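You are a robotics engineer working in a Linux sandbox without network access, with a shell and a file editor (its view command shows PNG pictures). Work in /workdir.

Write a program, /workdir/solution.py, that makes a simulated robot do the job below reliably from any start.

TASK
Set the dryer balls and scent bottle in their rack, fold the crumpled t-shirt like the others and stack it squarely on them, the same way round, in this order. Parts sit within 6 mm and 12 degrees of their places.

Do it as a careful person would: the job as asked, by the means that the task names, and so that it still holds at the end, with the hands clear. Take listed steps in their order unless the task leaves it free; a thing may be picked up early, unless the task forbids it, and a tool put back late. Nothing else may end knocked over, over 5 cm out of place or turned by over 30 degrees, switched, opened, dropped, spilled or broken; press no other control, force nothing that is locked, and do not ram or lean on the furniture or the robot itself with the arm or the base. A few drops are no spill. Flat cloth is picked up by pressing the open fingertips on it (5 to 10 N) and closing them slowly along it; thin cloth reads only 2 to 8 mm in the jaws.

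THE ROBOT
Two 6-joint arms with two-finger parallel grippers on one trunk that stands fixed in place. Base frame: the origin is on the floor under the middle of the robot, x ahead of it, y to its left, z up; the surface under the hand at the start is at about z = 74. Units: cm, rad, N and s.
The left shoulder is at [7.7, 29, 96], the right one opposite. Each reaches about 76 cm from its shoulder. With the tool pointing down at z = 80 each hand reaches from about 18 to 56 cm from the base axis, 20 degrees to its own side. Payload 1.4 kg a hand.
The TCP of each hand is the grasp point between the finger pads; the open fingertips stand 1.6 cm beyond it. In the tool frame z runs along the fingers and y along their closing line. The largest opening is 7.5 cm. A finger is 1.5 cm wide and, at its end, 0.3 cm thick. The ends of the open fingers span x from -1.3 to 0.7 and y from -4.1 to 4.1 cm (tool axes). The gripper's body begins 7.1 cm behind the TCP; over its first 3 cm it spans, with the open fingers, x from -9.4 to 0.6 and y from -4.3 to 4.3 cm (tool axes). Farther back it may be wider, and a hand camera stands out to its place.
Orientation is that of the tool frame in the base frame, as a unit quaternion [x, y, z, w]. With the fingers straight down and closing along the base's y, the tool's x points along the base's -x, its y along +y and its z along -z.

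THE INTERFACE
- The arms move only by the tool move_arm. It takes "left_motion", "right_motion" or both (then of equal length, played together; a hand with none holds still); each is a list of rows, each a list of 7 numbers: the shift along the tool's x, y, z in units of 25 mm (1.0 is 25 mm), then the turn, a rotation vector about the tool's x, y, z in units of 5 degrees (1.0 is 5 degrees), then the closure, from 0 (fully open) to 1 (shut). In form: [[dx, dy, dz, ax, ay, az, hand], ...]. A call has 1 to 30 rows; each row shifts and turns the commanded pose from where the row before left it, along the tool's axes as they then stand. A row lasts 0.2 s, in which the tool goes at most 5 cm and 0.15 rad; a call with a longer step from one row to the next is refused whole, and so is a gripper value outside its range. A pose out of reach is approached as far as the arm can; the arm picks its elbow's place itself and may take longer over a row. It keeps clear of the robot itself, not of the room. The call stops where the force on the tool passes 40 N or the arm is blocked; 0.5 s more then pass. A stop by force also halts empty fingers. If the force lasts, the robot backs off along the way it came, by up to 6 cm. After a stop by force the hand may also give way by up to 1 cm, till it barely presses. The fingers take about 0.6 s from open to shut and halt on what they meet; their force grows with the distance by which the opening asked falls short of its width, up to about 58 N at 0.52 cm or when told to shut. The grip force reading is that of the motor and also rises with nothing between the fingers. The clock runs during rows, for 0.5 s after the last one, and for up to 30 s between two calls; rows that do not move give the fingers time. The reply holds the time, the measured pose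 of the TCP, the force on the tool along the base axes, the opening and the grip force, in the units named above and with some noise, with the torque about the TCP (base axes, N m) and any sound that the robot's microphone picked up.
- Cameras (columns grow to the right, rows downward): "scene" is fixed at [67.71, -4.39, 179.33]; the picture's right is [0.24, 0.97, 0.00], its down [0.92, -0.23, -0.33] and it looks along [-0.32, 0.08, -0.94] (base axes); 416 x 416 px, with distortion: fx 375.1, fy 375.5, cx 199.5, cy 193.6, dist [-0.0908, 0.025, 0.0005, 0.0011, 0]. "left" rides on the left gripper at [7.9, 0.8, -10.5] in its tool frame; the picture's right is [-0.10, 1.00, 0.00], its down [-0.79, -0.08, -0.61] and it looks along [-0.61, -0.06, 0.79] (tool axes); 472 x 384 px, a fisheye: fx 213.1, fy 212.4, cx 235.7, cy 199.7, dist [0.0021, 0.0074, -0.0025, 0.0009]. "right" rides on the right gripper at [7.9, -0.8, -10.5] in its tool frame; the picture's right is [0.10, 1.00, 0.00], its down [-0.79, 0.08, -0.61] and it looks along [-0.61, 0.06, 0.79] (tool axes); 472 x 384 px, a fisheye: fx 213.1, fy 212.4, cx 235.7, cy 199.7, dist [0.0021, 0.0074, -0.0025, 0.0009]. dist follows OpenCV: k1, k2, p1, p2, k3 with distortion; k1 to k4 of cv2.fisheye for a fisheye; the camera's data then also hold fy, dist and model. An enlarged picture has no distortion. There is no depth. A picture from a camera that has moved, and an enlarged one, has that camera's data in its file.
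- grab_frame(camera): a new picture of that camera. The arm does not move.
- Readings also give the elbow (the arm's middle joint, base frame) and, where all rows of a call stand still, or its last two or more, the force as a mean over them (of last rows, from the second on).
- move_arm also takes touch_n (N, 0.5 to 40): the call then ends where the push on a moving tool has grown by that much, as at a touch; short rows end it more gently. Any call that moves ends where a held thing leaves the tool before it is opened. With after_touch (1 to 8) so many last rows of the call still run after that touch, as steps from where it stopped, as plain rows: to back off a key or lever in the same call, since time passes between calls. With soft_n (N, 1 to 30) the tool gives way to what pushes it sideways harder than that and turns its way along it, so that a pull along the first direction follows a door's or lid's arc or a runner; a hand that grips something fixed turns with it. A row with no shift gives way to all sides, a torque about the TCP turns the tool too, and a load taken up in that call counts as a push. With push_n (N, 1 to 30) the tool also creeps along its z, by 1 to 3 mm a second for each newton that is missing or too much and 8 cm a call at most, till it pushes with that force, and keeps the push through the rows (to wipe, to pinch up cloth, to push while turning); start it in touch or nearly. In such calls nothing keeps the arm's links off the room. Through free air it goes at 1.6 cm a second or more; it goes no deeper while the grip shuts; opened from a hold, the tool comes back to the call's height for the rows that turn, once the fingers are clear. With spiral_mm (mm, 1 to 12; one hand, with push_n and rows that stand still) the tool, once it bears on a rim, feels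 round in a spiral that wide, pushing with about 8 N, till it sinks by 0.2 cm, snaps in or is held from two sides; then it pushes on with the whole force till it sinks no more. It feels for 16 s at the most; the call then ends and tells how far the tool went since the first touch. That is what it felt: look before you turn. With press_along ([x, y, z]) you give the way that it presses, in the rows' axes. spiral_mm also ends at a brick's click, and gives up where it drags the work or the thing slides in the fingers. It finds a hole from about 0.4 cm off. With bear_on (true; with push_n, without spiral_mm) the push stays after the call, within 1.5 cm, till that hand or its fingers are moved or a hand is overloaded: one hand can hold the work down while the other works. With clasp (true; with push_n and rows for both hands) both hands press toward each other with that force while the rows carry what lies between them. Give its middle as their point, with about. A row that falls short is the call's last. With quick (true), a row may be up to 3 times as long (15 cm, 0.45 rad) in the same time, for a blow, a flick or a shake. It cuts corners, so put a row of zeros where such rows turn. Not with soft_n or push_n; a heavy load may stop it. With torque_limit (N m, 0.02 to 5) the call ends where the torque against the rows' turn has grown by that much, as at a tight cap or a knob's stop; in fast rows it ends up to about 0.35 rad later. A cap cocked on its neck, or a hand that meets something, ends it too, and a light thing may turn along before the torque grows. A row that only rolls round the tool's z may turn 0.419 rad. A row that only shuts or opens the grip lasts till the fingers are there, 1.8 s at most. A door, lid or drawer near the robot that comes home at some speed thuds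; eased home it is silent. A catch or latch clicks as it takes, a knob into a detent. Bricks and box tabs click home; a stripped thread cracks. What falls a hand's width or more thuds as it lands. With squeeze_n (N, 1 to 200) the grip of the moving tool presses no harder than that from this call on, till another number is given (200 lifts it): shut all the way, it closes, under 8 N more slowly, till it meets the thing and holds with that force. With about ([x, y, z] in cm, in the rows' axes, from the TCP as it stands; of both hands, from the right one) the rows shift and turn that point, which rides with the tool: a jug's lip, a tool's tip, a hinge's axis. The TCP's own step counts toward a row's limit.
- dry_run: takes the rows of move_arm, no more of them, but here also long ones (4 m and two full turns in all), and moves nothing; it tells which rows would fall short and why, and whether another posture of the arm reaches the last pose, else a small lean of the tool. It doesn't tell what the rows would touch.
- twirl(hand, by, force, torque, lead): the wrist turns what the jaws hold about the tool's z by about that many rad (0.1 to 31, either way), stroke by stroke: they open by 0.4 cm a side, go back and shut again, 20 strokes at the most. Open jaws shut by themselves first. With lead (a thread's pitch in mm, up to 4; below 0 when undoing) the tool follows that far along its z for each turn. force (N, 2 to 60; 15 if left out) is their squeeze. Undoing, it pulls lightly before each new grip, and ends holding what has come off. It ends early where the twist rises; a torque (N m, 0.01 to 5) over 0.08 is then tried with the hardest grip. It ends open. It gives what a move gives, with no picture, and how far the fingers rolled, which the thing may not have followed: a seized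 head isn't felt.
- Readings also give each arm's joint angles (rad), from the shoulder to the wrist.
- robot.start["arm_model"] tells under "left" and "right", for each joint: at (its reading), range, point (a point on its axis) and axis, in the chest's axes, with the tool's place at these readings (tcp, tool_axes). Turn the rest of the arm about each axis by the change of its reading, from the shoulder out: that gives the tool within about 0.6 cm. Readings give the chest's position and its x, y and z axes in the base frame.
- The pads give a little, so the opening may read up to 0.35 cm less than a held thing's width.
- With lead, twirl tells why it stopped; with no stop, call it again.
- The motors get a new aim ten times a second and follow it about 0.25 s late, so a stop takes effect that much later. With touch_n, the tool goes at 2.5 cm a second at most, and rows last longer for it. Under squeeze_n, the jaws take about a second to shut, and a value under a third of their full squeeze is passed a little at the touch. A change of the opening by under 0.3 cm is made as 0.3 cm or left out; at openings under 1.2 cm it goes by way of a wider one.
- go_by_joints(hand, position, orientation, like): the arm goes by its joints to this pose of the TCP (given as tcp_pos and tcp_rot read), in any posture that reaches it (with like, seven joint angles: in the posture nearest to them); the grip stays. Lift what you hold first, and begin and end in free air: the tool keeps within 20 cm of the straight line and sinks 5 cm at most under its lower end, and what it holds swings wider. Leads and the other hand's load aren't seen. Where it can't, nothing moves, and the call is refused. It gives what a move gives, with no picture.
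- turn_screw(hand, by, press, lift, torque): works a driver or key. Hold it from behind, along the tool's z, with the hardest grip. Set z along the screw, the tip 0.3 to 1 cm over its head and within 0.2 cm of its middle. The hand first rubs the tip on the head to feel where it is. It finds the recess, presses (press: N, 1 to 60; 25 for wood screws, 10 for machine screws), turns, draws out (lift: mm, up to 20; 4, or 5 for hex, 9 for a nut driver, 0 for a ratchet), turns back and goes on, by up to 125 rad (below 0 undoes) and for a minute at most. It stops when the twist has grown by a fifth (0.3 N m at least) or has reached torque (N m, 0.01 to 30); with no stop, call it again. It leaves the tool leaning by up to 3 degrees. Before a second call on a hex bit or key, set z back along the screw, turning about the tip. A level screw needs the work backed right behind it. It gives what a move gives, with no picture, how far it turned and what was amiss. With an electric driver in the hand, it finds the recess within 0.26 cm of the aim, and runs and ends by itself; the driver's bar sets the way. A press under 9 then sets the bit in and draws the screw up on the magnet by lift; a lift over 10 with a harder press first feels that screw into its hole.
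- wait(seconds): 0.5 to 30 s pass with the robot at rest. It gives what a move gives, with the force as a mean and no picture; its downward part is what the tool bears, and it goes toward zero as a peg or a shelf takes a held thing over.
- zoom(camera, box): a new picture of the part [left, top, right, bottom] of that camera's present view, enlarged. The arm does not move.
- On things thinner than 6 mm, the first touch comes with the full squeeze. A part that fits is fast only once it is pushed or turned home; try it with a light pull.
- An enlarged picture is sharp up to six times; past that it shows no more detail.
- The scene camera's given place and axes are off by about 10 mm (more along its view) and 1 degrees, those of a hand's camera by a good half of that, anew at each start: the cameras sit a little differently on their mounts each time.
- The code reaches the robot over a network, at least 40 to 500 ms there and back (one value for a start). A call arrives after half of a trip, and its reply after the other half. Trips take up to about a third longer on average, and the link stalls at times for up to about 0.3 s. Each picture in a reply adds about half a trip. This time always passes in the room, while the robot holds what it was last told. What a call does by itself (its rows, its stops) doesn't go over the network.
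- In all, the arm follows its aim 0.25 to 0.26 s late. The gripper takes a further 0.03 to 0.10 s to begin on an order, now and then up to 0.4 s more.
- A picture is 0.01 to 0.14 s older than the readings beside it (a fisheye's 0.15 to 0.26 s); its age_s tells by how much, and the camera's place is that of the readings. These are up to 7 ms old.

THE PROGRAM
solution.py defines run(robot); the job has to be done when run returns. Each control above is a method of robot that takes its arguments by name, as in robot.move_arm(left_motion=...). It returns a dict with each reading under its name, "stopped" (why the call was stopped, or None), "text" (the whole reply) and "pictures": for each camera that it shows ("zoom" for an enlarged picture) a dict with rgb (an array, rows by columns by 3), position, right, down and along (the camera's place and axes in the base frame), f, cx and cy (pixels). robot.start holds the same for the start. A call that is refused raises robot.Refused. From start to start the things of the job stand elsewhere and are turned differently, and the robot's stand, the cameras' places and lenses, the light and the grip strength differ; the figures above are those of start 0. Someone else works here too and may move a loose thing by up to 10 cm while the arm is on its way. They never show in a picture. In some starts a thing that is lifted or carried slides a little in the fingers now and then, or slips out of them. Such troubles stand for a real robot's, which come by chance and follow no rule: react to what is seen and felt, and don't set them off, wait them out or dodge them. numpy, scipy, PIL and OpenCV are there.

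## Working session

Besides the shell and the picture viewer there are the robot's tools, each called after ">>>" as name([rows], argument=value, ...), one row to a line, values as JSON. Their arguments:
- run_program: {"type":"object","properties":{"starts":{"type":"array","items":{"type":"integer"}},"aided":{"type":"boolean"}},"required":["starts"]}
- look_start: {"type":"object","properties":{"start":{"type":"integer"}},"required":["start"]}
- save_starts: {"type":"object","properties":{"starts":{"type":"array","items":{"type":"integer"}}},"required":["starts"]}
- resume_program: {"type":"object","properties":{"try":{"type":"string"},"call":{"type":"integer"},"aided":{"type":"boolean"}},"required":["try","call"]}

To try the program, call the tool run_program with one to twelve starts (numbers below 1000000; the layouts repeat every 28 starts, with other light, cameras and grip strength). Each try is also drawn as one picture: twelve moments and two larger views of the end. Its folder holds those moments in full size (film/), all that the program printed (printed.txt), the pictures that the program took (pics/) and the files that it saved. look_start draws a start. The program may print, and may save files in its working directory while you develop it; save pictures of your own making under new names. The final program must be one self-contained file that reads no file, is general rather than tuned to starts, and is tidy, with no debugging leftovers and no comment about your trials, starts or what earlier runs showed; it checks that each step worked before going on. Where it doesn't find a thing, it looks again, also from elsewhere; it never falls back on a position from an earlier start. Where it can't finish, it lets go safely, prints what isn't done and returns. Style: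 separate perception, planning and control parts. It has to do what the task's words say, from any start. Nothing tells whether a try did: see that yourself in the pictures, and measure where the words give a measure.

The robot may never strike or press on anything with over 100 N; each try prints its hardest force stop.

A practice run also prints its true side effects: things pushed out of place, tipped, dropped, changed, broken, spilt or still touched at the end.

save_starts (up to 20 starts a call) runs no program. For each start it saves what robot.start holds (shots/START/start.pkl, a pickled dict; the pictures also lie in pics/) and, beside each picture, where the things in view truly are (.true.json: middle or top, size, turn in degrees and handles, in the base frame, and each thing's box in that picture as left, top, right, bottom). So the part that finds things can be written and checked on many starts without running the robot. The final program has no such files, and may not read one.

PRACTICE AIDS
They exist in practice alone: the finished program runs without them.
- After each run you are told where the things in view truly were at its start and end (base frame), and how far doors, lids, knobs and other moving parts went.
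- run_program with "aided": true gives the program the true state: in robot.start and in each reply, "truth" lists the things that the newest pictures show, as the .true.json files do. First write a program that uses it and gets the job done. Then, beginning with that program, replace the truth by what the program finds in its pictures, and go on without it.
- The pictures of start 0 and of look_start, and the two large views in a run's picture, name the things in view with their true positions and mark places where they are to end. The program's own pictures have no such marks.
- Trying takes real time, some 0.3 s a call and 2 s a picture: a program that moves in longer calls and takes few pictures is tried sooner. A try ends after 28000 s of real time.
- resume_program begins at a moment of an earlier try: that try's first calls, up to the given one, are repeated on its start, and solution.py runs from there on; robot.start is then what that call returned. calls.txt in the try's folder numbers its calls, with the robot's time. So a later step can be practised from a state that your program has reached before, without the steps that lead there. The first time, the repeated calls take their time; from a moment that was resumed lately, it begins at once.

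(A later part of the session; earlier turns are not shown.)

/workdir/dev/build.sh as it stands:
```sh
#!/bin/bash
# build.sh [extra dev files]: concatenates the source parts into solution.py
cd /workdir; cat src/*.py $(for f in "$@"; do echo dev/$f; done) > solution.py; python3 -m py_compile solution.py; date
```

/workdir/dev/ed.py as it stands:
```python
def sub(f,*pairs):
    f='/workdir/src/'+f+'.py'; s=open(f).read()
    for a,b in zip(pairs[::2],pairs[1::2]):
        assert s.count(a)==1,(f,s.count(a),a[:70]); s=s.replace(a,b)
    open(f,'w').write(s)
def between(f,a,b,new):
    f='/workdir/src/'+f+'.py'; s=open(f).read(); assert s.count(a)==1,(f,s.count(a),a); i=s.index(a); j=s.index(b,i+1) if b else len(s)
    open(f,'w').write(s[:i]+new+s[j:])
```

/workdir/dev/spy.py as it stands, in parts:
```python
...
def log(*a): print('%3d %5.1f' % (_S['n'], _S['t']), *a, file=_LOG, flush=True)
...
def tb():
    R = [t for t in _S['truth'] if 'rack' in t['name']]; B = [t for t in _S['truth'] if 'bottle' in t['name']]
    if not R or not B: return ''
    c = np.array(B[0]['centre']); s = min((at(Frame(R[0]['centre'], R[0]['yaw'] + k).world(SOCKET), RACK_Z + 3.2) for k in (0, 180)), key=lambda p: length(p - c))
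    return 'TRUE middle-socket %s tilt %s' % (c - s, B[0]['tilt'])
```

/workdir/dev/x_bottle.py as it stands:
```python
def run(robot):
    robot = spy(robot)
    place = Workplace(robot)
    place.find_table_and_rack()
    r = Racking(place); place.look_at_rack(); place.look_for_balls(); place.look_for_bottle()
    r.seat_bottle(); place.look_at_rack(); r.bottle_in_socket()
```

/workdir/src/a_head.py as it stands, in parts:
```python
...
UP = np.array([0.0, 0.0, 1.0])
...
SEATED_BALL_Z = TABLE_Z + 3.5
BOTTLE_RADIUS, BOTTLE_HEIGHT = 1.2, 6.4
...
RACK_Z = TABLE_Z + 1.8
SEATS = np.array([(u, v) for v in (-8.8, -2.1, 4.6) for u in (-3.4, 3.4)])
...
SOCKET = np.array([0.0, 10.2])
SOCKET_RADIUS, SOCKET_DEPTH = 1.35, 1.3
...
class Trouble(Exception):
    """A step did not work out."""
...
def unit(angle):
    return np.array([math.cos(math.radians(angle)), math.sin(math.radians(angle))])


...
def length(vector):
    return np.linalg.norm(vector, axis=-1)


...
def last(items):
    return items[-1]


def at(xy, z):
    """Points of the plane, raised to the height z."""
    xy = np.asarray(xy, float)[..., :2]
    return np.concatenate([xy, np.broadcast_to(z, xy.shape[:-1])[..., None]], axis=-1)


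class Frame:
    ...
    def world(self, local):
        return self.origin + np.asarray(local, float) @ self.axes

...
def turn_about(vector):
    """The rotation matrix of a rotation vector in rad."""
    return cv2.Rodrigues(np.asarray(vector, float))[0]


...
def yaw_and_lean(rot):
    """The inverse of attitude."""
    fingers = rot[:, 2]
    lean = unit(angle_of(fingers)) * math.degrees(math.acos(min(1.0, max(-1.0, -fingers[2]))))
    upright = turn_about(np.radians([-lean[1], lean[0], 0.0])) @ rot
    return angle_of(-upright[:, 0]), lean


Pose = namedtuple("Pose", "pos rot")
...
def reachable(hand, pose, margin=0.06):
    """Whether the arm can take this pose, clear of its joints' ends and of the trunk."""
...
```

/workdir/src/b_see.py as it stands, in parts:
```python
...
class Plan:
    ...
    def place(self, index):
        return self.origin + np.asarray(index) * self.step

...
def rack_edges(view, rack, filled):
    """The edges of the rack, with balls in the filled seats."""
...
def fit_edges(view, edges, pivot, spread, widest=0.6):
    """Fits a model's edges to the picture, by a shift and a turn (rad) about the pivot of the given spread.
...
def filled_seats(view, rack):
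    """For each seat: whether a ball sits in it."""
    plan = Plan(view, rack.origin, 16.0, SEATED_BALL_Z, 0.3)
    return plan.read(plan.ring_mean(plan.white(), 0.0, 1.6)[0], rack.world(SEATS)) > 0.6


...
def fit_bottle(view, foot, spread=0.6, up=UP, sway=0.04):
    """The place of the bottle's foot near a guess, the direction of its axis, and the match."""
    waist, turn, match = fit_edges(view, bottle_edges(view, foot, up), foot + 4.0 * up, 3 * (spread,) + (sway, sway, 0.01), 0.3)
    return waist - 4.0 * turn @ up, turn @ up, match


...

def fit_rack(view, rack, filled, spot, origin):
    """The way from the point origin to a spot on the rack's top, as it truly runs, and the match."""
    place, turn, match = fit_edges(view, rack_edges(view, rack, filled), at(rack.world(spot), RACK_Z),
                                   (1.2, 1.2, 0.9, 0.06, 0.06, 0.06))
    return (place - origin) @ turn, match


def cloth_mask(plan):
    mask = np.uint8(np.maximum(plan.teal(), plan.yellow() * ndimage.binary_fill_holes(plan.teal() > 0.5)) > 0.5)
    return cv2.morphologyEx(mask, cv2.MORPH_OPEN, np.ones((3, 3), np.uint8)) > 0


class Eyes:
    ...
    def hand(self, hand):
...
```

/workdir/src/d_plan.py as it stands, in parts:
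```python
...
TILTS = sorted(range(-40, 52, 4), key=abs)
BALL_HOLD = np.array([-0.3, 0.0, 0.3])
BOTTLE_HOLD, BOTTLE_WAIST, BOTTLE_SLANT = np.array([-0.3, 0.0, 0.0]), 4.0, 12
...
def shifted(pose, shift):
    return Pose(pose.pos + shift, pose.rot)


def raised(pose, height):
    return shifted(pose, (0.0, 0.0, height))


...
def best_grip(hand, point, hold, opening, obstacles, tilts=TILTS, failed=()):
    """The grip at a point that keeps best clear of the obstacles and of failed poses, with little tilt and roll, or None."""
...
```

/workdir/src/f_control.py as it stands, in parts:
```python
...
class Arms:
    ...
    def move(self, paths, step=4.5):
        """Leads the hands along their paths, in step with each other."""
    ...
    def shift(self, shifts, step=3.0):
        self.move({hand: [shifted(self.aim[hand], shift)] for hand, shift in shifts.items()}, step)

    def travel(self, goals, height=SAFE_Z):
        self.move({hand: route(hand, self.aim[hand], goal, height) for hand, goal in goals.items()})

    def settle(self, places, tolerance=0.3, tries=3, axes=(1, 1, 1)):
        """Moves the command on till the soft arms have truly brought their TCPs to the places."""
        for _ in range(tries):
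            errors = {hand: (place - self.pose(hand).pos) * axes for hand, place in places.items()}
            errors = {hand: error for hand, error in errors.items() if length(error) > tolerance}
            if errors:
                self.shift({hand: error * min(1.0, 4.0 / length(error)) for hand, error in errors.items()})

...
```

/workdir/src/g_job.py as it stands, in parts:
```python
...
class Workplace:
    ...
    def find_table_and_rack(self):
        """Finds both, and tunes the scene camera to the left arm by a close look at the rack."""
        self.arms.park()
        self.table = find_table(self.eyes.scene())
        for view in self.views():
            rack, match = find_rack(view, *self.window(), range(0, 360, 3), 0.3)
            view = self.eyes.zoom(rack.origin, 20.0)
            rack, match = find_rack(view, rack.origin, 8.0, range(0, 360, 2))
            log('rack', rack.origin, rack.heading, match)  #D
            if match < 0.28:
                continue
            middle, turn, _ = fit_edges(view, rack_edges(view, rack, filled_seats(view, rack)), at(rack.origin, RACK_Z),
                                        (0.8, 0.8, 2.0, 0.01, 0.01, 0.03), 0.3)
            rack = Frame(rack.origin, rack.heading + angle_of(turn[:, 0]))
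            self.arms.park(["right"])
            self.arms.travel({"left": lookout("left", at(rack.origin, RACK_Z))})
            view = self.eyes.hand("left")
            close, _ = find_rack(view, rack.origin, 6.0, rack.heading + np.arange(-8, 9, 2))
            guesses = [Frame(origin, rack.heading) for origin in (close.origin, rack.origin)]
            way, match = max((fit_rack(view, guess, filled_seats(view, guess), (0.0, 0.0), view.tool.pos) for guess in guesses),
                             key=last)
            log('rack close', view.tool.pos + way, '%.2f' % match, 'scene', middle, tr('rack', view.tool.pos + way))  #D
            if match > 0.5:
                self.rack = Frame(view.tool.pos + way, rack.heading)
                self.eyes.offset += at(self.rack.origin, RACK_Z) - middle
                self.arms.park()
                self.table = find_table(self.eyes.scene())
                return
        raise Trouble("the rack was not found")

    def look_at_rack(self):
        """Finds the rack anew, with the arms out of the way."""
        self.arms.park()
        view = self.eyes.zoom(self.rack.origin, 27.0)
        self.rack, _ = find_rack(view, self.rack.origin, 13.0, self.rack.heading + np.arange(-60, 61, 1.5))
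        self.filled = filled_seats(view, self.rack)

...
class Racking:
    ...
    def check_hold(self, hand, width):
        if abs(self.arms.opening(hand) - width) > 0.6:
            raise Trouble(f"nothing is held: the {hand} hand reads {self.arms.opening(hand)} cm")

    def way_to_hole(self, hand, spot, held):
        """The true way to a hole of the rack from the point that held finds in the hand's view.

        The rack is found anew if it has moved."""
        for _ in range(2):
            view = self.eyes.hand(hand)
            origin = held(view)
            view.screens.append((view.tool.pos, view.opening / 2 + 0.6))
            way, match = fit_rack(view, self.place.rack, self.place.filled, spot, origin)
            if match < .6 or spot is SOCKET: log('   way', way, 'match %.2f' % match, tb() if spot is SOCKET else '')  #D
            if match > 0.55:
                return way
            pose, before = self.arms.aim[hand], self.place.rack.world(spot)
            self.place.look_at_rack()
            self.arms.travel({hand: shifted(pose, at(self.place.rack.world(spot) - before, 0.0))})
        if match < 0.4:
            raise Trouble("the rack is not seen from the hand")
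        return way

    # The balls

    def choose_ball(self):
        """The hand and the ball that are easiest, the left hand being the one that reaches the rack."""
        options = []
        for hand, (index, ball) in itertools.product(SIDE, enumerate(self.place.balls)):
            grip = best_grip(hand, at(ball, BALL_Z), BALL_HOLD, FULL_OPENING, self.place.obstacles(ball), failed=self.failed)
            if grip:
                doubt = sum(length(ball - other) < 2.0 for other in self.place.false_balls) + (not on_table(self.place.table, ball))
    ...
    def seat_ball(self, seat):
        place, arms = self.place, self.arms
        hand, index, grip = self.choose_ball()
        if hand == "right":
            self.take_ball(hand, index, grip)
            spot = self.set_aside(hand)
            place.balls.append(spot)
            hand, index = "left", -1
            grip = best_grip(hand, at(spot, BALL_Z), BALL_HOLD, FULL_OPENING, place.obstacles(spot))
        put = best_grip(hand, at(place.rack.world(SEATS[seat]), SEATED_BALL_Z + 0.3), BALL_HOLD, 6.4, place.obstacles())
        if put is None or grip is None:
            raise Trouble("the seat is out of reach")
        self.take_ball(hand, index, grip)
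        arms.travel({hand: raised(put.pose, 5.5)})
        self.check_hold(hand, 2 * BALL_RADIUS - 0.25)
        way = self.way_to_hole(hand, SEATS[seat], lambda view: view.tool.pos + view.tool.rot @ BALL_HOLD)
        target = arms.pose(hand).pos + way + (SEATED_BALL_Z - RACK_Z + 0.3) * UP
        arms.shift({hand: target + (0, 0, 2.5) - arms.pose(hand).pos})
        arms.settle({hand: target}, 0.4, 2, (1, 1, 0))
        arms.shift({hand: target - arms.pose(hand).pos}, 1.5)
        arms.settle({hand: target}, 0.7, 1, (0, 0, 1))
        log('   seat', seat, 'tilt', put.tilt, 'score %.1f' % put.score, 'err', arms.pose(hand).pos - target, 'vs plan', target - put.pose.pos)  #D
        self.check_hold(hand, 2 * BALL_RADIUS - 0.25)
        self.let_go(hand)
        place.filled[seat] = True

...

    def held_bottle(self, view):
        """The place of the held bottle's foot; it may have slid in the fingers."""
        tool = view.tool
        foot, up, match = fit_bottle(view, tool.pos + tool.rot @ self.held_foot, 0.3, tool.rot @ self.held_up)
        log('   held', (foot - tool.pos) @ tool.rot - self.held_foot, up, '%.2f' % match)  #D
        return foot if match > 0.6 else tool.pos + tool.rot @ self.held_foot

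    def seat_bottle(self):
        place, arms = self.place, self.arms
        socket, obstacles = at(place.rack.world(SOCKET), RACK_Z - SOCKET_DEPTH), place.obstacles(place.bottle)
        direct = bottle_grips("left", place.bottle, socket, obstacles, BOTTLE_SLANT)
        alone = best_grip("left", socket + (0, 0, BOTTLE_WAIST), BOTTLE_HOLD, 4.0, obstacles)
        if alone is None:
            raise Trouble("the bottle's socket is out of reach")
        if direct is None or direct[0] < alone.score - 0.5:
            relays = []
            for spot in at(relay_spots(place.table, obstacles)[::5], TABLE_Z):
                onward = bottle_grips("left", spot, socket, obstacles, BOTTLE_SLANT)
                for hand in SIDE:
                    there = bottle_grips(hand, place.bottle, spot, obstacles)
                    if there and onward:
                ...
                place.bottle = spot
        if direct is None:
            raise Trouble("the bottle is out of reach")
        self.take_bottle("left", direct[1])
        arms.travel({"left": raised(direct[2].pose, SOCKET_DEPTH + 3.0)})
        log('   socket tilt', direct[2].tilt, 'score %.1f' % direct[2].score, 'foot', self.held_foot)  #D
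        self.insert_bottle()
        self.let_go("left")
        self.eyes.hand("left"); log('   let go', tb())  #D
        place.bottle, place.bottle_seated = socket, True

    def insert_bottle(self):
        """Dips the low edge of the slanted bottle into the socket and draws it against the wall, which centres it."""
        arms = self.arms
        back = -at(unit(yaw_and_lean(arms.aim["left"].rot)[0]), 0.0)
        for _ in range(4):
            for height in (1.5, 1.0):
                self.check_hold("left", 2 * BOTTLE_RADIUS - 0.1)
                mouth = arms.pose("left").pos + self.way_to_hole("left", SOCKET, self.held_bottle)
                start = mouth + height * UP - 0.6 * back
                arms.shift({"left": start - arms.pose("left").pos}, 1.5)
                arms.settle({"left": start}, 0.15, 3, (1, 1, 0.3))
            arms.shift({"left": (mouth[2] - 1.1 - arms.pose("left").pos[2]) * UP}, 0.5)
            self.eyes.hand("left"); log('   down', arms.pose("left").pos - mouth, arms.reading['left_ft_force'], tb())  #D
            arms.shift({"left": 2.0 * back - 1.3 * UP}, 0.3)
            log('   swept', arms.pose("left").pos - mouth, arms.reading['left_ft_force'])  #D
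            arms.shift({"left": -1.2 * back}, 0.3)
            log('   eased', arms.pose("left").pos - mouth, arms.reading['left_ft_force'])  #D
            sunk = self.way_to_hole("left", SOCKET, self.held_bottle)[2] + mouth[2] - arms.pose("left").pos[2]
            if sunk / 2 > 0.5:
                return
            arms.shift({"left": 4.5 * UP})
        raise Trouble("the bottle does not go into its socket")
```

>>> run_program(starts=[11,10,14,20,1,6], aided=true)

```text
start 11: the program crashed; ended at 21 s after 19 calls; force stops 0; side effects: none; picture: runs/038_start11/film.png
truly, at the start (base frame, cm): wooden ball rack middle [61.0, 17.3, 74.9], turned -113.0 degrees; wool dryer ball middle [32.1, 14.3, 76.6], turned -162.0 degrees; wool dryer ball middle [39.8, 11.0, 76.6], turned -94.0 degrees; wool dryer ball middle [29.9, -7.4, 76.6], turned 8.0 degrees; wool dryer ball middle [41.3, 2.7, 76.6], turned 70.0 degrees; wool dryer ball middle [53.4, -0.5, 76.6], turned -77.0 degrees; wool dryer ball middle [42.6, -26.8, 76.6], turned 177.0 degrees; scent bottle middle [22.0, -0.6, 77.2], turned -113.0 degrees; teal t-shirt middle [50.7, -17.5, 76.2], its own corners (two of the hem, then the upper outer ends) [[45.7, -20.0, 74.3], [51.1, -17.0, 74.2], [54.1, -23.7, 74.1], [46.1, -6.1, 74.2]], the middle of its top edge [55.2, -13.9, 74.2], 22% lying open; folded teal t-shirt middle [52.4, -45.1, 77.1], turned -88.0 degrees; folded teal t-shirt middle [52.2, -44.8, 75.0], turned -91.0 degrees
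truly, at the end (base frame, cm): wooden ball rack middle [61.0, 17.3, 74.9], turned -113.0 degrees; wool dryer ball middle [32.1, 14.3, 76.6], turned -162.0 degrees; wool dryer ball middle [39.8, 11.0, 76.6], turned -94.0 degrees; wool dryer ball middle [29.9, -7.4, 76.6], turned 8.0 degrees; wool dryer ball middle [41.3, 2.7, 76.6], turned 70.0 degrees; wool dryer ball middle [53.4, -0.5, 76.6], turned -77.0 degrees; wool dryer ball middle [42.6, -26.8, 76.6], turned 177.0 degrees; scent bottle middle [22.0, -0.6, 77.2], turned -113.0 degrees; teal t-shirt middle [50.7, -17.5, 76.2], its own corners (two of the hem, then the upper outer ends) [[45.7, -20.0, 74.3], [51.1, -17.0, 74.2], [54.1, -23.7, 74.1], [46.1, -6.1, 74.2]], the middle of its top edge [55.2, -13.9, 74.2], 22% lying open; wooden tray middle [40.0, 73.0, 75.1], turned -90.0 degrees; folded teal t-shirt middle [52.4, -45.1, 77.1], turned -88.0 degrees; folded teal t-shirt middle [52.2, -44.8, 75.0], turned -91.0 degrees
Traceback (most recent call last):
  File "solution.py", line 1318, in run
    r.seat_bottle(); place.look_at_rack(); r.bottle_in_socket()
    ~~~~~~~~~~~~~^^
  File "solution.py", line 1227, in seat_bottle
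    raise Trouble("the bottle's socket is out of reach")
<run_path>.Trouble: the bottle's socket is out of reach

start 10: the program ran to its end; ended at 61 s after 50 calls; force stops 0; side effects: none; picture: runs/038_start10/film.png
truly, at the start (base frame, cm): wooden ball rack middle [58.4, 26.0, 74.9], turned -123.0 degrees; wool dryer ball middle [38.9, 26.8, 76.6], turned 129.0 degrees; wool dryer ball middle [47.7, 6.2, 76.6], turned -158.0 degrees; wool dryer ball middle [58.7, 4.8, 76.6], turned 151.0 degrees; wool dryer ball middle [32.0, 4.4, 76.6], turned -41.0 degrees; wool dryer ball middle [32.6, -3.8, 76.6], turned -2.0 degrees; wool dryer ball middle [32.5, -12.6, 76.6], turned 67.0 degrees; scent bottle middle [35.3, -26.3, 77.2], turned -19.0 degrees; teal t-shirt middle [52.2, -14.0, 76.2], its own corners (two of the hem, then the upper outer ends) [[47.1, -16.4, 74.3], [52.6, -13.4, 74.2], [55.4, -20.2, 74.1], [47.8, -2.5, 74.1]], the middle of its top edge [56.7, -10.5, 74.2], 22% lying open
truly, at the end (base frame, cm): wooden ball rack middle [58.2, 26.1, 74.9], turned -123.0 degrees; wool dryer ball middle [38.9, 26.8, 76.6], turned 129.0 degrees; wool dryer ball middle [47.7, 6.2, 76.6], turned -158.0 degrees; wool dryer ball middle [58.7, 4.8, 76.6], turned 151.0 degrees; wool dryer ball middle [32.0, 4.4, 76.6], turned -41.0 degrees; wool dryer ball middle [32.6, -3.8, 76.6], turned -2.0 degrees; wool dryer ball middle [32.5, -12.6, 76.6], turned 67.0 degrees; scent bottle middle [66.7, 20.7, 77.7], turned 46.0 degrees; teal t-shirt middle [52.2, -14.0, 76.2], its own corners (two of the hem, then the upper outer ends) [[47.1, -16.4, 74.3], [52.6, -13.4, 74.2], [55.4, -20.2, 74.1], [47.8, -2.5, 74.1]], the middle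 of its top edge [56.7, -10.5, 74.2], 22% lying open; folded teal t-shirt middle [49.8, -51.6, 77.1], turned -71.0 degrees; wooden tray middle [45.0, 73.0, 75.1], turned -90.0 degrees; folded teal t-shirt middle [49.6, -51.0, 75.0], turned -74.0 degrees

start 14: the program ran to its end; ended at 91 s after 64 calls; force stops 0; side effects: none; picture: runs/038_start14/film.png
truly, at the start (base frame, cm): wooden ball rack middle [55.9, 34.9, 74.9], turned 93.0 degrees; wool dryer ball middle [47.6, 3.8, 76.6], turned -4.0 degrees; wool dryer ball middle [67.3, 3.4, 76.6], turned -174.0 degrees; wool dryer ball middle [53.1, 21.6, 76.6], turned 3.0 degrees; wool dryer ball middle [41.5, 19.9, 76.6], turned 33.0 degrees; wool dryer ball middle [43.2, -5.8, 76.6], turned 35.0 degrees; wool dryer ball middle [35.1, -21.6, 76.6], turned -111.0 degrees; scent bottle middle [42.5, -15.3, 77.2], turned 22.0 degrees; teal t-shirt middle [57.2, -14.0, 76.2], its own corners (two of the hem, then the upper outer ends) [[52.1, -16.4, 74.3], [57.6, -13.4, 74.2], [60.4, -20.2, 74.1], [52.8, -2.5, 74.1]], the middle of its top edge [61.7, -10.5, 74.2], 22% lying open
truly, at the end (base frame, cm): wooden ball rack middle [55.9, 34.9, 74.9], turned 93.0 degrees; wool dryer ball middle [47.6, 3.8, 76.6], turned -4.0 degrees; wool dryer ball middle [67.3, 3.4, 76.6], turned -174.0 degrees; wool dryer ball middle [53.1, 21.6, 76.6], turned 3.0 degrees; wool dryer ball middle [41.5, 19.9, 76.6], turned 33.0 degrees; wool dryer ball middle [43.2, -5.8, 76.6], turned 35.0 degrees; wool dryer ball middle [35.1, -21.6, 76.6], turned -111.0 degrees; scent bottle middle [45.3, 34.4, 77.9], turned 104.0 degrees; teal t-shirt middle [57.2, -14.0, 76.2], its own corners (two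 of the hem, then the upper outer ends) [[52.1, -16.4, 74.3], [57.6, -13.4, 74.2], [60.4, -20.2, 74.1], [52.8, -2.5, 74.1]], the middle of its top edge [61.7, -10.5, 74.2], 22% lying open; wooden tray middle [50.0, 73.0, 75.1], turned -90.0 degrees

start 20: the program ran to its end; ended at 94 s after 77 calls; force stops 0; side effects: none; picture: runs/038_start20/film.png
truly, at the start (base frame, cm): wooden ball rack middle [42.1, 14.5, 74.9], turned -78.0 degrees; wool dryer ball middle [22.3, 9.9, 76.6], turned -114.0 degrees; wool dryer ball middle [39.6, -1.9, 76.6], turned 14.0 degrees; wool dryer ball middle [48.8, 0.4, 76.6], turned 49.0 degrees; wool dryer ball middle [27.7, -15.3, 76.6], turned -73.0 degrees; wool dryer ball middle [25.5, -7.5, 76.6], turned -98.0 degrees; wool dryer ball middle [21.4, -28.4, 76.6], turned -167.0 degrees; scent bottle middle [31.5, -30.8, 77.2], turned -88.0 degrees; teal t-shirt middle [42.2, -24.0, 76.2], its own corners (two of the hem, then the upper outer ends) [[37.1, -26.4, 74.3], [42.6, -23.4, 74.2], [45.4, -30.2, 74.1], [37.8, -12.5, 74.1]], the middle of its top edge [46.7, -20.5, 74.2], 22% lying open
truly, at the end (base frame, cm): wooden ball rack middle [41.9, 14.5, 74.9], turned -78.0 degrees; wool dryer ball middle [22.3, 9.9, 76.6], turned -114.0 degrees; wool dryer ball middle [39.6, -1.9, 76.6], turned 14.0 degrees; wool dryer ball middle [48.8, 0.4, 76.6], turned 49.0 degrees; wool dryer ball middle [27.7, -15.3, 76.6], turned -73.0 degrees; wool dryer ball middle [25.5, -7.5, 76.6], turned -98.0 degrees; wool dryer ball middle [21.4, -28.4, 76.6], turned -167.0 degrees; scent bottle middle [51.2, 16.7, 77.8], turned -47.0 degrees; teal t-shirt middle [42.2, -24.0, 76.2], its own corners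 (two of the hem, then the upper outer ends) [[37.1, -26.4, 74.3], [42.6, -23.4, 74.2], [45.4, -30.2, 74.1], [37.8, -12.5, 74.1]], the middle of its top edge [46.7, -20.5, 74.2], 22% lying open; wooden tray middle [35.0, 63.0, 75.1], turned -90.0 degrees; folded teal t-shirt middle [43.9, -64.2, 77.1], turned -109.0 degrees; folded teal t-shirt middle [43.7, -63.7, 75.0], turned -111.0 degrees

start 1: the program ran to its end; ended at 90 s after 64 calls; force stops 0; side effects: none; picture: runs/038_start1/film.png
truly, at the start (base frame, cm): wooden ball rack middle [59.0, 29.1, 74.9], turned 78.0 degrees; wool dryer ball middle [48.3, 6.1, 76.6], turned -13.0 degrees; wool dryer ball middle [33.5, -2.9, 76.6], turned -130.0 degrees; wool dryer ball middle [61.0, 9.6, 76.6], turned -63.0 degrees; wool dryer ball middle [42.5, -3.1, 76.6], turned 58.0 degrees; wool dryer ball middle [42.2, -13.2, 76.6], turned -74.0 degrees; wool dryer ball middle [44.7, -23.3, 76.6], turned -38.0 degrees; scent bottle middle [55.1, -32.2, 77.2], turned -172.0 degrees; teal t-shirt middle [61.8, -19.5, 76.2], its own corners (two of the hem, then the upper outer ends) [[56.6, -21.4, 74.3], [62.2, -18.9, 74.2], [64.6, -25.9, 74.1], [58.3, -7.7, 74.2]], the middle of its top edge [66.6, -16.3, 74.2], 22% lying open; folded teal t-shirt middle [52.1, -48.0, 77.1], turned -82.0 degrees; folded teal t-shirt middle [52.1, -47.1, 75.0], turned -84.0 degrees
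truly, at the end (base frame, cm): wooden ball rack middle [59.0, 29.1, 74.9], turned 78.0 degrees; wool dryer ball middle [48.3, 6.1, 76.6], turned -13.0 degrees; wool dryer ball middle [33.5, -2.9, 76.6], turned -130.0 degrees; wool dryer ball middle [61.0, 9.6, 76.6], turned -63.0 degrees; wool dryer ball middle [42.5, -3.1, 76.6], turned 58.0 degrees; wool dryer ball middle [42.2, -13.2, 76.6], turned -74.0 degrees; wool dryer ball middle [44.7, -23.3, 76.6], turned -38.0 degrees; scent bottle middle [48.6, 31.2, 77.9], turned -10.0 degrees; teal t-shirt middle [61.8, -19.5, 76.2], its own corners (two of the hem, then the upper outer ends) [[56.6, -21.4, 74.3], [62.2, -18.9, 74.2], [64.6, -25.9, 74.1], [58.3, -7.7, 74.2]], the middle of its top edge [66.6, -16.3, 74.2], 22% lying open; folded teal t-shirt middle [52.1, -48.0, 77.1], turned -82.0 degrees; folded teal t-shirt middle [52.1, -47.1, 75.0], turned -84.0 degrees; wooden tray middle [50.0, 73.0, 75.1], turned -90.0 degrees

start 6: the program ran to its end; ended at 119 s after 74 calls; force stops 0; side effects: none; picture: runs/038_start6/film.png
truly, at the start (base frame, cm): wooden ball rack middle [36.3, 18.9, 74.9], turned 176.0 degrees; wool dryer ball middle [42.4, -1.5, 76.6], turned 37.0 degrees; wool dryer ball middle [65.2, -1.3, 76.6], turned 160.0 degrees; wool dryer ball middle [54.1, 4.6, 76.6], turned 12.0 degrees; wool dryer ball middle [37.8, -11.1, 76.6], turned 175.0 degrees; wool dryer ball middle [29.0, -20.3, 76.6], turned -143.0 degrees; wool dryer ball middle [45.3, -39.1, 76.6], turned -176.0 degrees; scent bottle middle [36.3, -25.4, 77.2], turned -50.0 degrees; teal t-shirt middle [54.4, -20.8, 76.2], its own corners (two of the hem, then the upper outer ends)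 [[49.3, -23.0, 74.3], [54.8, -20.2, 74.2], [57.6, -27.0, 74.1], [50.1, -9.2, 74.2]], the middle of its top edge [59.0, -17.3, 74.2], 22% lying open
truly, at the end (base frame, cm): wooden ball rack middle [36.1, 19.0, 74.9], turned 175.0 degrees; wool dryer ball middle [42.4, -1.5, 76.6], turned 37.0 degrees; wool dryer ball middle [65.2, -1.3, 76.6], turned 160.0 degrees; wool dryer ball middle [54.1, 4.6, 76.6], turned 12.0 degrees; wool dryer ball middle [37.8, -11.1, 76.6], turned 175.0 degrees; wool dryer ball middle [29.0, -20.3, 76.6], turned -143.0 degrees; wool dryer ball middle [45.3, -39.1, 76.6], turned -176.0 degrees; scent bottle middle [34.8, 9.4, 77.8], turned 6.0 degrees; teal t-shirt middle [54.4, -20.8, 76.2], its own corners (two of the hem, then the upper outer ends) [[49.3, -23.0, 74.3], [54.8, -20.2, 74.2], [57.6, -27.0, 74.1], [50.1, -9.2, 74.2]], the middle of its top edge [59.0, -17.3, 74.2], 22% lying open; wooden tray middle [45.0, 63.0, 75.1], turned -90.0 degrees; folded teal t-shirt middle [50.8, -65.0, 77.1], turned -82.0 degrees; folded teal t-shirt middle [50.8, -64.1, 75.0], turned -85.0 degrees
```

```bash
cd /workdir && for s in 10 14 20 1 6; do echo == $s; sed -n '/socket tilt/,$p' runs/038_start$s/log.txt | cut -c1-150; done; head -3 runs/038_start11/log.txt
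```

```text
== 10
 31  39.0    socket tilt 52 score 0.5 foot [2.2 0.  2.6]
 32  39.0    held [-0.  -0.1  0.1] [-0.2 -0.1  1. ] 0.88
 32  39.0    way [-0.5  0.5 -4.2] match 0.93 TRUE middle-socket [-0.4 -0.3  4.2] tilt 9
 37  43.1    held [ 0.  -0.2  0.3] [-0.2 -0.   1. ] 0.83
 37  43.1    way [-0.7 -0.1 -0.7] match 0.95 TRUE middle-socket [-0.4  0.3  0.9] tilt 9
 40  46.0    down [ 0.8  0.  -0.2] [-1.2, 0.3, 2.0] TRUE middle-socket [-0.3  0.3  0.1] tilt 9
 41  48.8    swept [ 0.2 -0.3 -1.3] [7.7, -0.5, -1.5]
 42  50.3    eased [ 0.2 -0.1 -1.4] [-6.3, 1.3, 1.2]
 43  50.3    held [-0.1  0.1 -0. ] [-0.1 -0.   1. ] 0.71
 43  50.3    way [-0.3 -0.4  1.1] match 0.93 TRUE middle-socket [-0.6  0.1 -1.2] tilt 10
 47  55.4    let go TRUE middle-socket [-0.1  0.2 -1.3] tilt 0
 50  60.1 bottle in socket? [ 0.1  0.3 -0. ] [0. 0. 1.] 0.81 TRUE middle-socket [-0.1  0.2 -1.3] tilt 0
== 14
 45  67.8    socket tilt 12 score 1.4 foot [-0.8  0.   3.8]
 46  67.8    held [ 0.3 -0.1  0.1] [-0.2 -0.   1. ] 0.96
 46  67.8    way [-1.7 -0.9 -4. ] match 0.77 TRUE middle-socket [0.6 0.8 4.3] tilt 14
 51  72.7    held [ 0.3 -0.1  0.2] [-0.2 -0.   1. ] 0.97
 51  72.7    way [-0.4 -0.  -1.1] match 0.86 TRUE middle-socket [-0.8 -0.1  1.5] tilt 13
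 54  76.3    down [ 1.   0.3 -0.7] [1.4, 0.5, 0.8] TRUE middle-socket [-0.2  0.  -0.3] tilt 14
 55  79.3    swept [ 0.6  0.1 -1.6] [5.5, 1.4, 3.2]
 56  81.1    eased [ 0.7  0.1 -1.6] [-3.2, -0.8, 3.0]
 57  81.1    held [-0.2 -0.2  0.4] [-0.3 -0.   0.9] 0.93
 57  81.1    way [-1.2 -0.1  1.4] match 0.86 TRUE middle-socket [-0.4 -0.1 -1.1] tilt 15
 61  86.0    let go TRUE middle-socket [-0.4  0.  -1.1] tilt 15
 64  89.9 bottle in socket? [-0.5  0.1  0.4] [-0.1 -0.1  1. ] 0.81 TRUE middle-socket [-0.4  0.  -1.1] tilt 15
== 20
 41  57.4    socket tilt 12 score 1.4 foot [-0.5 -0.   4.1]
 42  57.4    held [-0.1  0.1 -0. ] [-0.2  0.1  1. ] 1.00
 42  57.4    way [-1.   0.  -4.5] match 0.83 TRUE middle-socket [-0.5  0.2  4.3] tilt 12
 47  61.5    held [-0.2 -0.  -0. ] [-0.2  0.1  1. ] 0.99
 47  61.5    way [-0.3 -0.1 -1.3] match 0.87 TRUE middle-socket [-1.   0.2  1. ] tilt 12
 53  66.8    down [ 0.8 -0.2  0. ] [1.4, 0.7, 5.9] TRUE middle-socket [-0.5 -0.1 -0.2] tilt 12
 54  69.4    swept [ 0.5 -0.  -0.3] [3.1, 1.0, 6.7]
 55  71.0    eased [ 0.6 -0.1 -0.2] [-6.4, 2.6, 6.8]
 56  71.0    held [-0.2 -0.  -0.1] [-0.3  0.1  1. ] 0.99
 56  71.0    way [-0.7  0.2 -0.4] match 0.81 TRUE middle-socket [-0.7 -0.  -0.3] tilt 14
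 58  72.8    held [-0.2 -0.1 -0. ] [-0.2  0.   1. ] 0.99
 58  72.8    way [ 0.8 -0.2 -0.1] match 0.82 TRUE middle-socket [-2.   0.4  0.4] tilt 10
 63  76.8    held [-0.2 -0.  -0.1] [-0.2  0.   1. ] 1.00
 63  76.8    way [-0.5  0.2 -2.3] match 0.82 TRUE middle-socket [-0.9 -0.   2.4] tilt 11
 67  80.5    down [ 0.8 -0.2 -0.4] [-2.1, 0.7, 2.4] TRUE middle-socket [-0.6 -0.1 -0.2] tilt 12
 68  83.2    swept [ 0.4 -0.1 -1.4] [7.2, -1.9, 3.4]
 69  84.7    eased [ 0.5 -0.2 -1.3] [-4.7, 1.8, 3.2]
 70  84.7    held [-0.3 -0.  -0.1] [-0.3  0.1  1. ] 0.98
 70  84.7    way [-0.7  0.3  0.5] match 0.70 TRUE middle-socket [-0.8 -0.  -1.2] tilt 14
 74  88.9    let go TRUE middle-socket [-0.7  0.1 -1.2] tilt 12
 77  93.2 bottle in socket? [-0.1  0.6  0.1] [-0.  -0.1  1. ] 0.66 TRUE middle-socket [-0.7  0.1 -1.2] tilt 12
== 1
 47  69.6    socket tilt 12 score 1.4 foot [-0.3 -0.   3.5]
 48  69.6    held [-0. -0.  0.] [-0.2 -0.   1. ] 0.98
 48  69.6    way [-1.3  0.1 -5. ] match 0.80 TRUE middle-socket [ 0.2 -0.2  5. ] tilt 13
 50  71.8    held [-0.  -0.1  0. ] [-0.2 -0.   1. ] 0.96
 50  71.8    way [-0.6  0.3 -1. ] match 0.72 TRUE middle-socket [-0.6 -0.2  1.5] tilt 12
 54  75.9    down [ 0.8  0.  -0.7] [0.6, -0.5, 1.8] TRUE middle-socket [-0.4  0.2 -0.2] tilt 13
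 55  78.9    swept [ 0.6 -0.1 -1.4] [5.3, -1.1, 4.1]
 56  80.6    eased [ 0.7 -0.1 -1.4] [-4.3, -1.1, 3.7]
 57  80.6    held [-0.5 -0.3 -0. ] [-0.3  0.   0.9] 0.96
 57  80.6    way [-1.4  0.3  0.9] match 0.88 TRUE middle-socket [-0.5  0.1 -0.9] tilt 15
 61  85.1    let go TRUE middle-socket [-0.4 -0.  -1.1] tilt 15
 64  89.2 bottle in socket? [0.2 0.1 0. ] [ 0. -0.  1.] 0.75 TRUE middle-socket [-0.4 -0.  -1.1] tilt 15
== 6
 42  72.4    socket tilt 12 score 1.4 foot [-0.1  0.   3.8]
 43  72.4    held [-0.2  0.  -0.1] [-0.2  0.1  1. ] 0.99
 43  72.4    way [-0.7  0.7 -3.9] match 0.93 TRUE middle-socket [-0.3 -0.   4. ] tilt 13
 45  75.0    held [-0.2 -0.1 -0.1] [-0.2  0.1  1. ] 0.98
 45  75.0    way [-0.3  0.4 -1.4] match 0.93 TRUE middle-socket [-0.7  0.3  1.6] tilt 12
 51  82.4    down [ 0.8 -0.5 -0.4] [-0.5, -1.6, 3.5] TRUE middle-socket [-0.1  0.2 -0.1] tilt 12
 52  86.0    swept [ 0.6 -0.4 -0.5] [1.2, -2.3, 10.3]
 53  88.0    eased [ 0.6 -0.4 -0.6] [-5.4, 3.3, 10.8]
 54  88.0    held [-0.1  0.1 -0.1] [-0.2  0.1  1. ] 0.98
 54  88.0    way [-0.6  0.3  0.3] match 0.94 TRUE middle-socket [-0.3  0.4 -0.2] tilt 14
 56  90.7    held [-0.1  0.1 -0.2] [-0.1  0.1  1. ] 0.98
 56  90.7    way [ 0.7 -0.7 -1.4] match 0.90 TRUE middle-socket [-1.2  1.2  1.3] tilt 10
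 60  95.6    held [-0.1  0.  -0.1] [-0.2  0.1  1. ] 0.97
 60  95.6    way [-0.7  0.2 -1.6] match 0.91 TRUE middle-socket [-0.1  0.4  1.8] tilt 11
 64 101.2    down [ 0.6 -0.6 -0.3] [1.4, 0.6, 6.5] TRUE middle-socket [-0.1  0.1  0. ] tilt 12
 65 104.8    swept [ 0.4 -0.3 -0.4] [1.8, -0.2, 11.4]
 66 106.8    eased [ 0.1 -0.  -1.4] [-3.1, 3.4, 6.8]
 67 106.8    held [-0.8 -0.1 -0.1] [-0.2  0.2  1. ] 0.97
 67 106.8    way [-0.6  0.6  1.3] match 0.83 TRUE middle-socket [-0.5  0.5 -1.2] tilt 13
 71 112.1    let go TRUE middle-socket [-0.4  0.6 -1.2] tilt 12
 74 117.7 bottle in socket? [-0.   0.4  0.1] [0.1 0.  1. ] 0.72 TRUE middle-socket [-0.4  0.6 -1.2] tilt 12
  6   5.4 rack [61.  17.6] 246.0 0.4169436991214752
  8  11.2 rack close [61.8 17.5 74.6] 0.87 scene [60.8 17.5 76. ] true-seen [-0.8 -0.2  0.3]
 19  16.8 bottle candidates [(1.08, [22.0, -1.0]), (0.56, [80.0, 41.0])]
```

```bash
cd /workdir/dev && cat > e1.py <<'E'
from ed import *
between('b_see','def fit_rack','def cloth_mask','''def fit_rack(view, rack, filled, spot):
    """Where the view shows a spot on the rack's top, the turn that levels the view, and the match."""
    return fit_edges(view, rack_edges(view, rack, filled), at(rack.world(spot), RACK_Z), (1.2, 1.2, 0.9, 0.06, 0.06, 0.06))


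''')
sub('g_job','''            way, match = max((fit_rack(view, guess, filled_seats(view, guess), (0.0, 0.0), view.tool.pos) for guess in guesses),
                             key=last)
''','''            seen, turn, match = max((fit_rack(view, guess, filled_seats(view, guess), (0.0, 0.0)) for guess in guesses), key=last)
            way = (seen - view.tool.pos) @ turn
''',
'''        way = self.way_to_hole(hand, SEATS[seat], lambda view: view.tool.pos + view.tool.rot @ BALL_HOLD)
        target = arms.pose(hand).pos + way + (SEATED_BALL_Z - RACK_Z + 0.3) * UP
''','''        view, hole, turn = self.sight_hole(hand, SEATS[seat])
        way = (hole - view.tool.pos - view.tool.rot @ BALL_HOLD) @ turn
        target = view.tool.pos + way + (SEATED_BALL_Z - RACK_Z + 0.3) * UP
''',
'''        alone = best_grip("left", socket + (0, 0, BOTTLE_WAIST), BOTTLE_HOLD, 4.0, obstacles)
''','''        alone = best_grip("left", socket + BOTTLE_WAIST * UP, BOTTLE_HOLD, 4.0, obstacles, np.add(TILTS, BOTTLE_SLANT))
''',
'''        self.eyes.hand("left"); log('   let go', tb())  #D
        place.bottle, place.bottle_seated = socket, True
''','''        place.bottle = socket
        place.bottle_seated = self.bottle_stands_right()

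    def bottle_stands_right(self):
        view, hole, turn = self.sight_hole("left", SOCKET)
        foot, up, match = fit_bottle(view, hole - SOCKET_DEPTH * turn[:, 2], 0.15, turn[:, 2], 0.12)
        top = (foot + BOTTLE_HEIGHT * up - hole) @ turn
        log('   let go: top', top, up @ turn, '%.2f' % match, tb())  #D
        return match > 0.6 and length(top[:2]) < 1.1
''')
between('g_job','    def way_to_hole','    # The balls','''    def sight_hole(self, hand, spot):
        """The hand's view, where it shows a hole of the rack, and the turn that levels it. Follows a rack that has moved."""
        for last_look in (False, True):
            view = self.eyes.hand(hand)
            free = view.screens
            view.screens = free + [(view.tool.pos, view.opening / 2 + 0.6)]
            hole, turn, match = fit_rack(view, self.place.rack, self.place.filled, spot)
            view.screens = free
            if match < .6: log('   rack match %.2f' % match)  #D
            if match > (0.4 if last_look else 0.5):
                return view, hole, turn
            if not last_look:
                pose, before = self.arms.aim[hand], self.place.rack.world(spot)
                self.place.look_at_rack()
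                self.arms.travel({hand: shifted(raised(pose, 1.5), at(self.place.rack.world(spot) - before, 0.0))})
        raise Trouble("the rack is not seen from the hand")

''')
between('g_job','    def held_bottle','    def seat_bottle','''    def way_to_socket(self):
        """The true way from the held bottle's foot to the socket's mouth, and the bottle's axis; it may have slid."""
        self.check_hold("left", 2 * BOTTLE_RADIUS - 0.1)
        view, hole, turn = self.sight_hole("left", SOCKET)
        foot, up = view.tool.pos + view.tool.rot @ self.held_foot, view.tool.rot @ self.held_up
        fits = [fit_bottle(view, foot, spread, up, sway) for spread, sway in ((0.3, 0.04), (0.6, 0.15))]
        seen_foot, seen_up, match = fits[int(last(fits[1]) > last(fits[0]) + 0.12)]
        if match > 0.6:
            foot, up = seen_foot, seen_up
        log('   way', (hole - foot) @ turn, 'slid', (foot - view.tool.pos) @ view.tool.rot - self.held_foot, 'up', up @ turn, '%.2f %.2f' % (fits[0][2], fits[1][2]), tb())  #D
        return (hole - foot) @ turn, up @ turn

    def slant_bottle(self, up, slant, back, shift):
        """Shifts the held bottle and turns it about its foot, till its top leans back by the angle slant."""
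        aim = self.arms.aim["left"]
        turn = turn_about(np.cross(UP, back) * np.clip(math.radians(slant) - math.asin(up @ back), -0.4, 0.4))
        foot = aim.pos + aim.rot @ self.held_foot
        pose = Pose(foot + shift + turn @ (aim.pos - foot), turn @ aim.rot)
        if slant == 0:
            pose = next((shifted(pose, d * back) for d in range(3) if reachable("left", shifted(pose, d * back), 0.03)), pose)
        self.arms.move({"left": [pose]}, 1.5)

''')
between('g_job','    def insert_bottle',None,'''    def insert_bottle(self):
        """Dips the low edge of the slanted bottle into the socket and draws it against the wall, which centres it."""
        arms = self.arms
        back = -at(unit(yaw_and_lean(arms.aim["left"].rot)[0]), 0.0)
        for _ in range(5):
            way, up = self.way_to_socket()
            self.slant_bottle(up, BOTTLE_SLANT, back, way + 1.5 * UP)
            way, _ = self.way_to_socket()
            mouth = arms.pose("left").pos + way
            arms.settle({"left": mouth + 0.9 * UP - 0.35 * back}, 0.15, 4, (1, 1, 0.6))
            arms.shift({"left": (mouth[2] - 1.0 - arms.pose("left").pos[2]) * UP}, 0.5)
            log('   down', arms.pose("left").pos - mouth, arms.reading['left_ft_force'])  #D
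            for _ in range(4):
                moved = arms.pose("left").pos - mouth
                if moved[2] < -1.0 or moved @ back > 0.3:
                    break
                arms.shift({"left": 1.0 * back - 0.15 * UP}, 0.3)
                log('   swept', arms.pose("left").pos - mouth, arms.reading['left_ft_force'])  #D
            slack = (arms.aim["left"].pos - arms.pose("left").pos) @ back
            arms.shift({"left": -max(slack, 0.0) * back - 1.0 * UP}, 0.4)
            log('   eased', arms.pose("left").pos - mouth, arms.reading['left_ft_force'], 'slack %.1f' % slack)  #D
            way, up = self.way_to_socket()
            if way[2] + mouth[2] - arms.pose("left").pos[2] > 1.4:
                self.slant_bottle(up, 0, back, np.zeros(3))
                self.way_to_socket()  #D
                return
            arms.shift({"left": 5.5 * UP})
        raise Trouble("the bottle does not go into its socket")


''')
sub('d_plan','4.0, 12\n','4.0, 10\n')
E
python3 e1.py && ./build.sh spy.py x_bottle.py
```

```text
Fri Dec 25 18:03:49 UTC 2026
```

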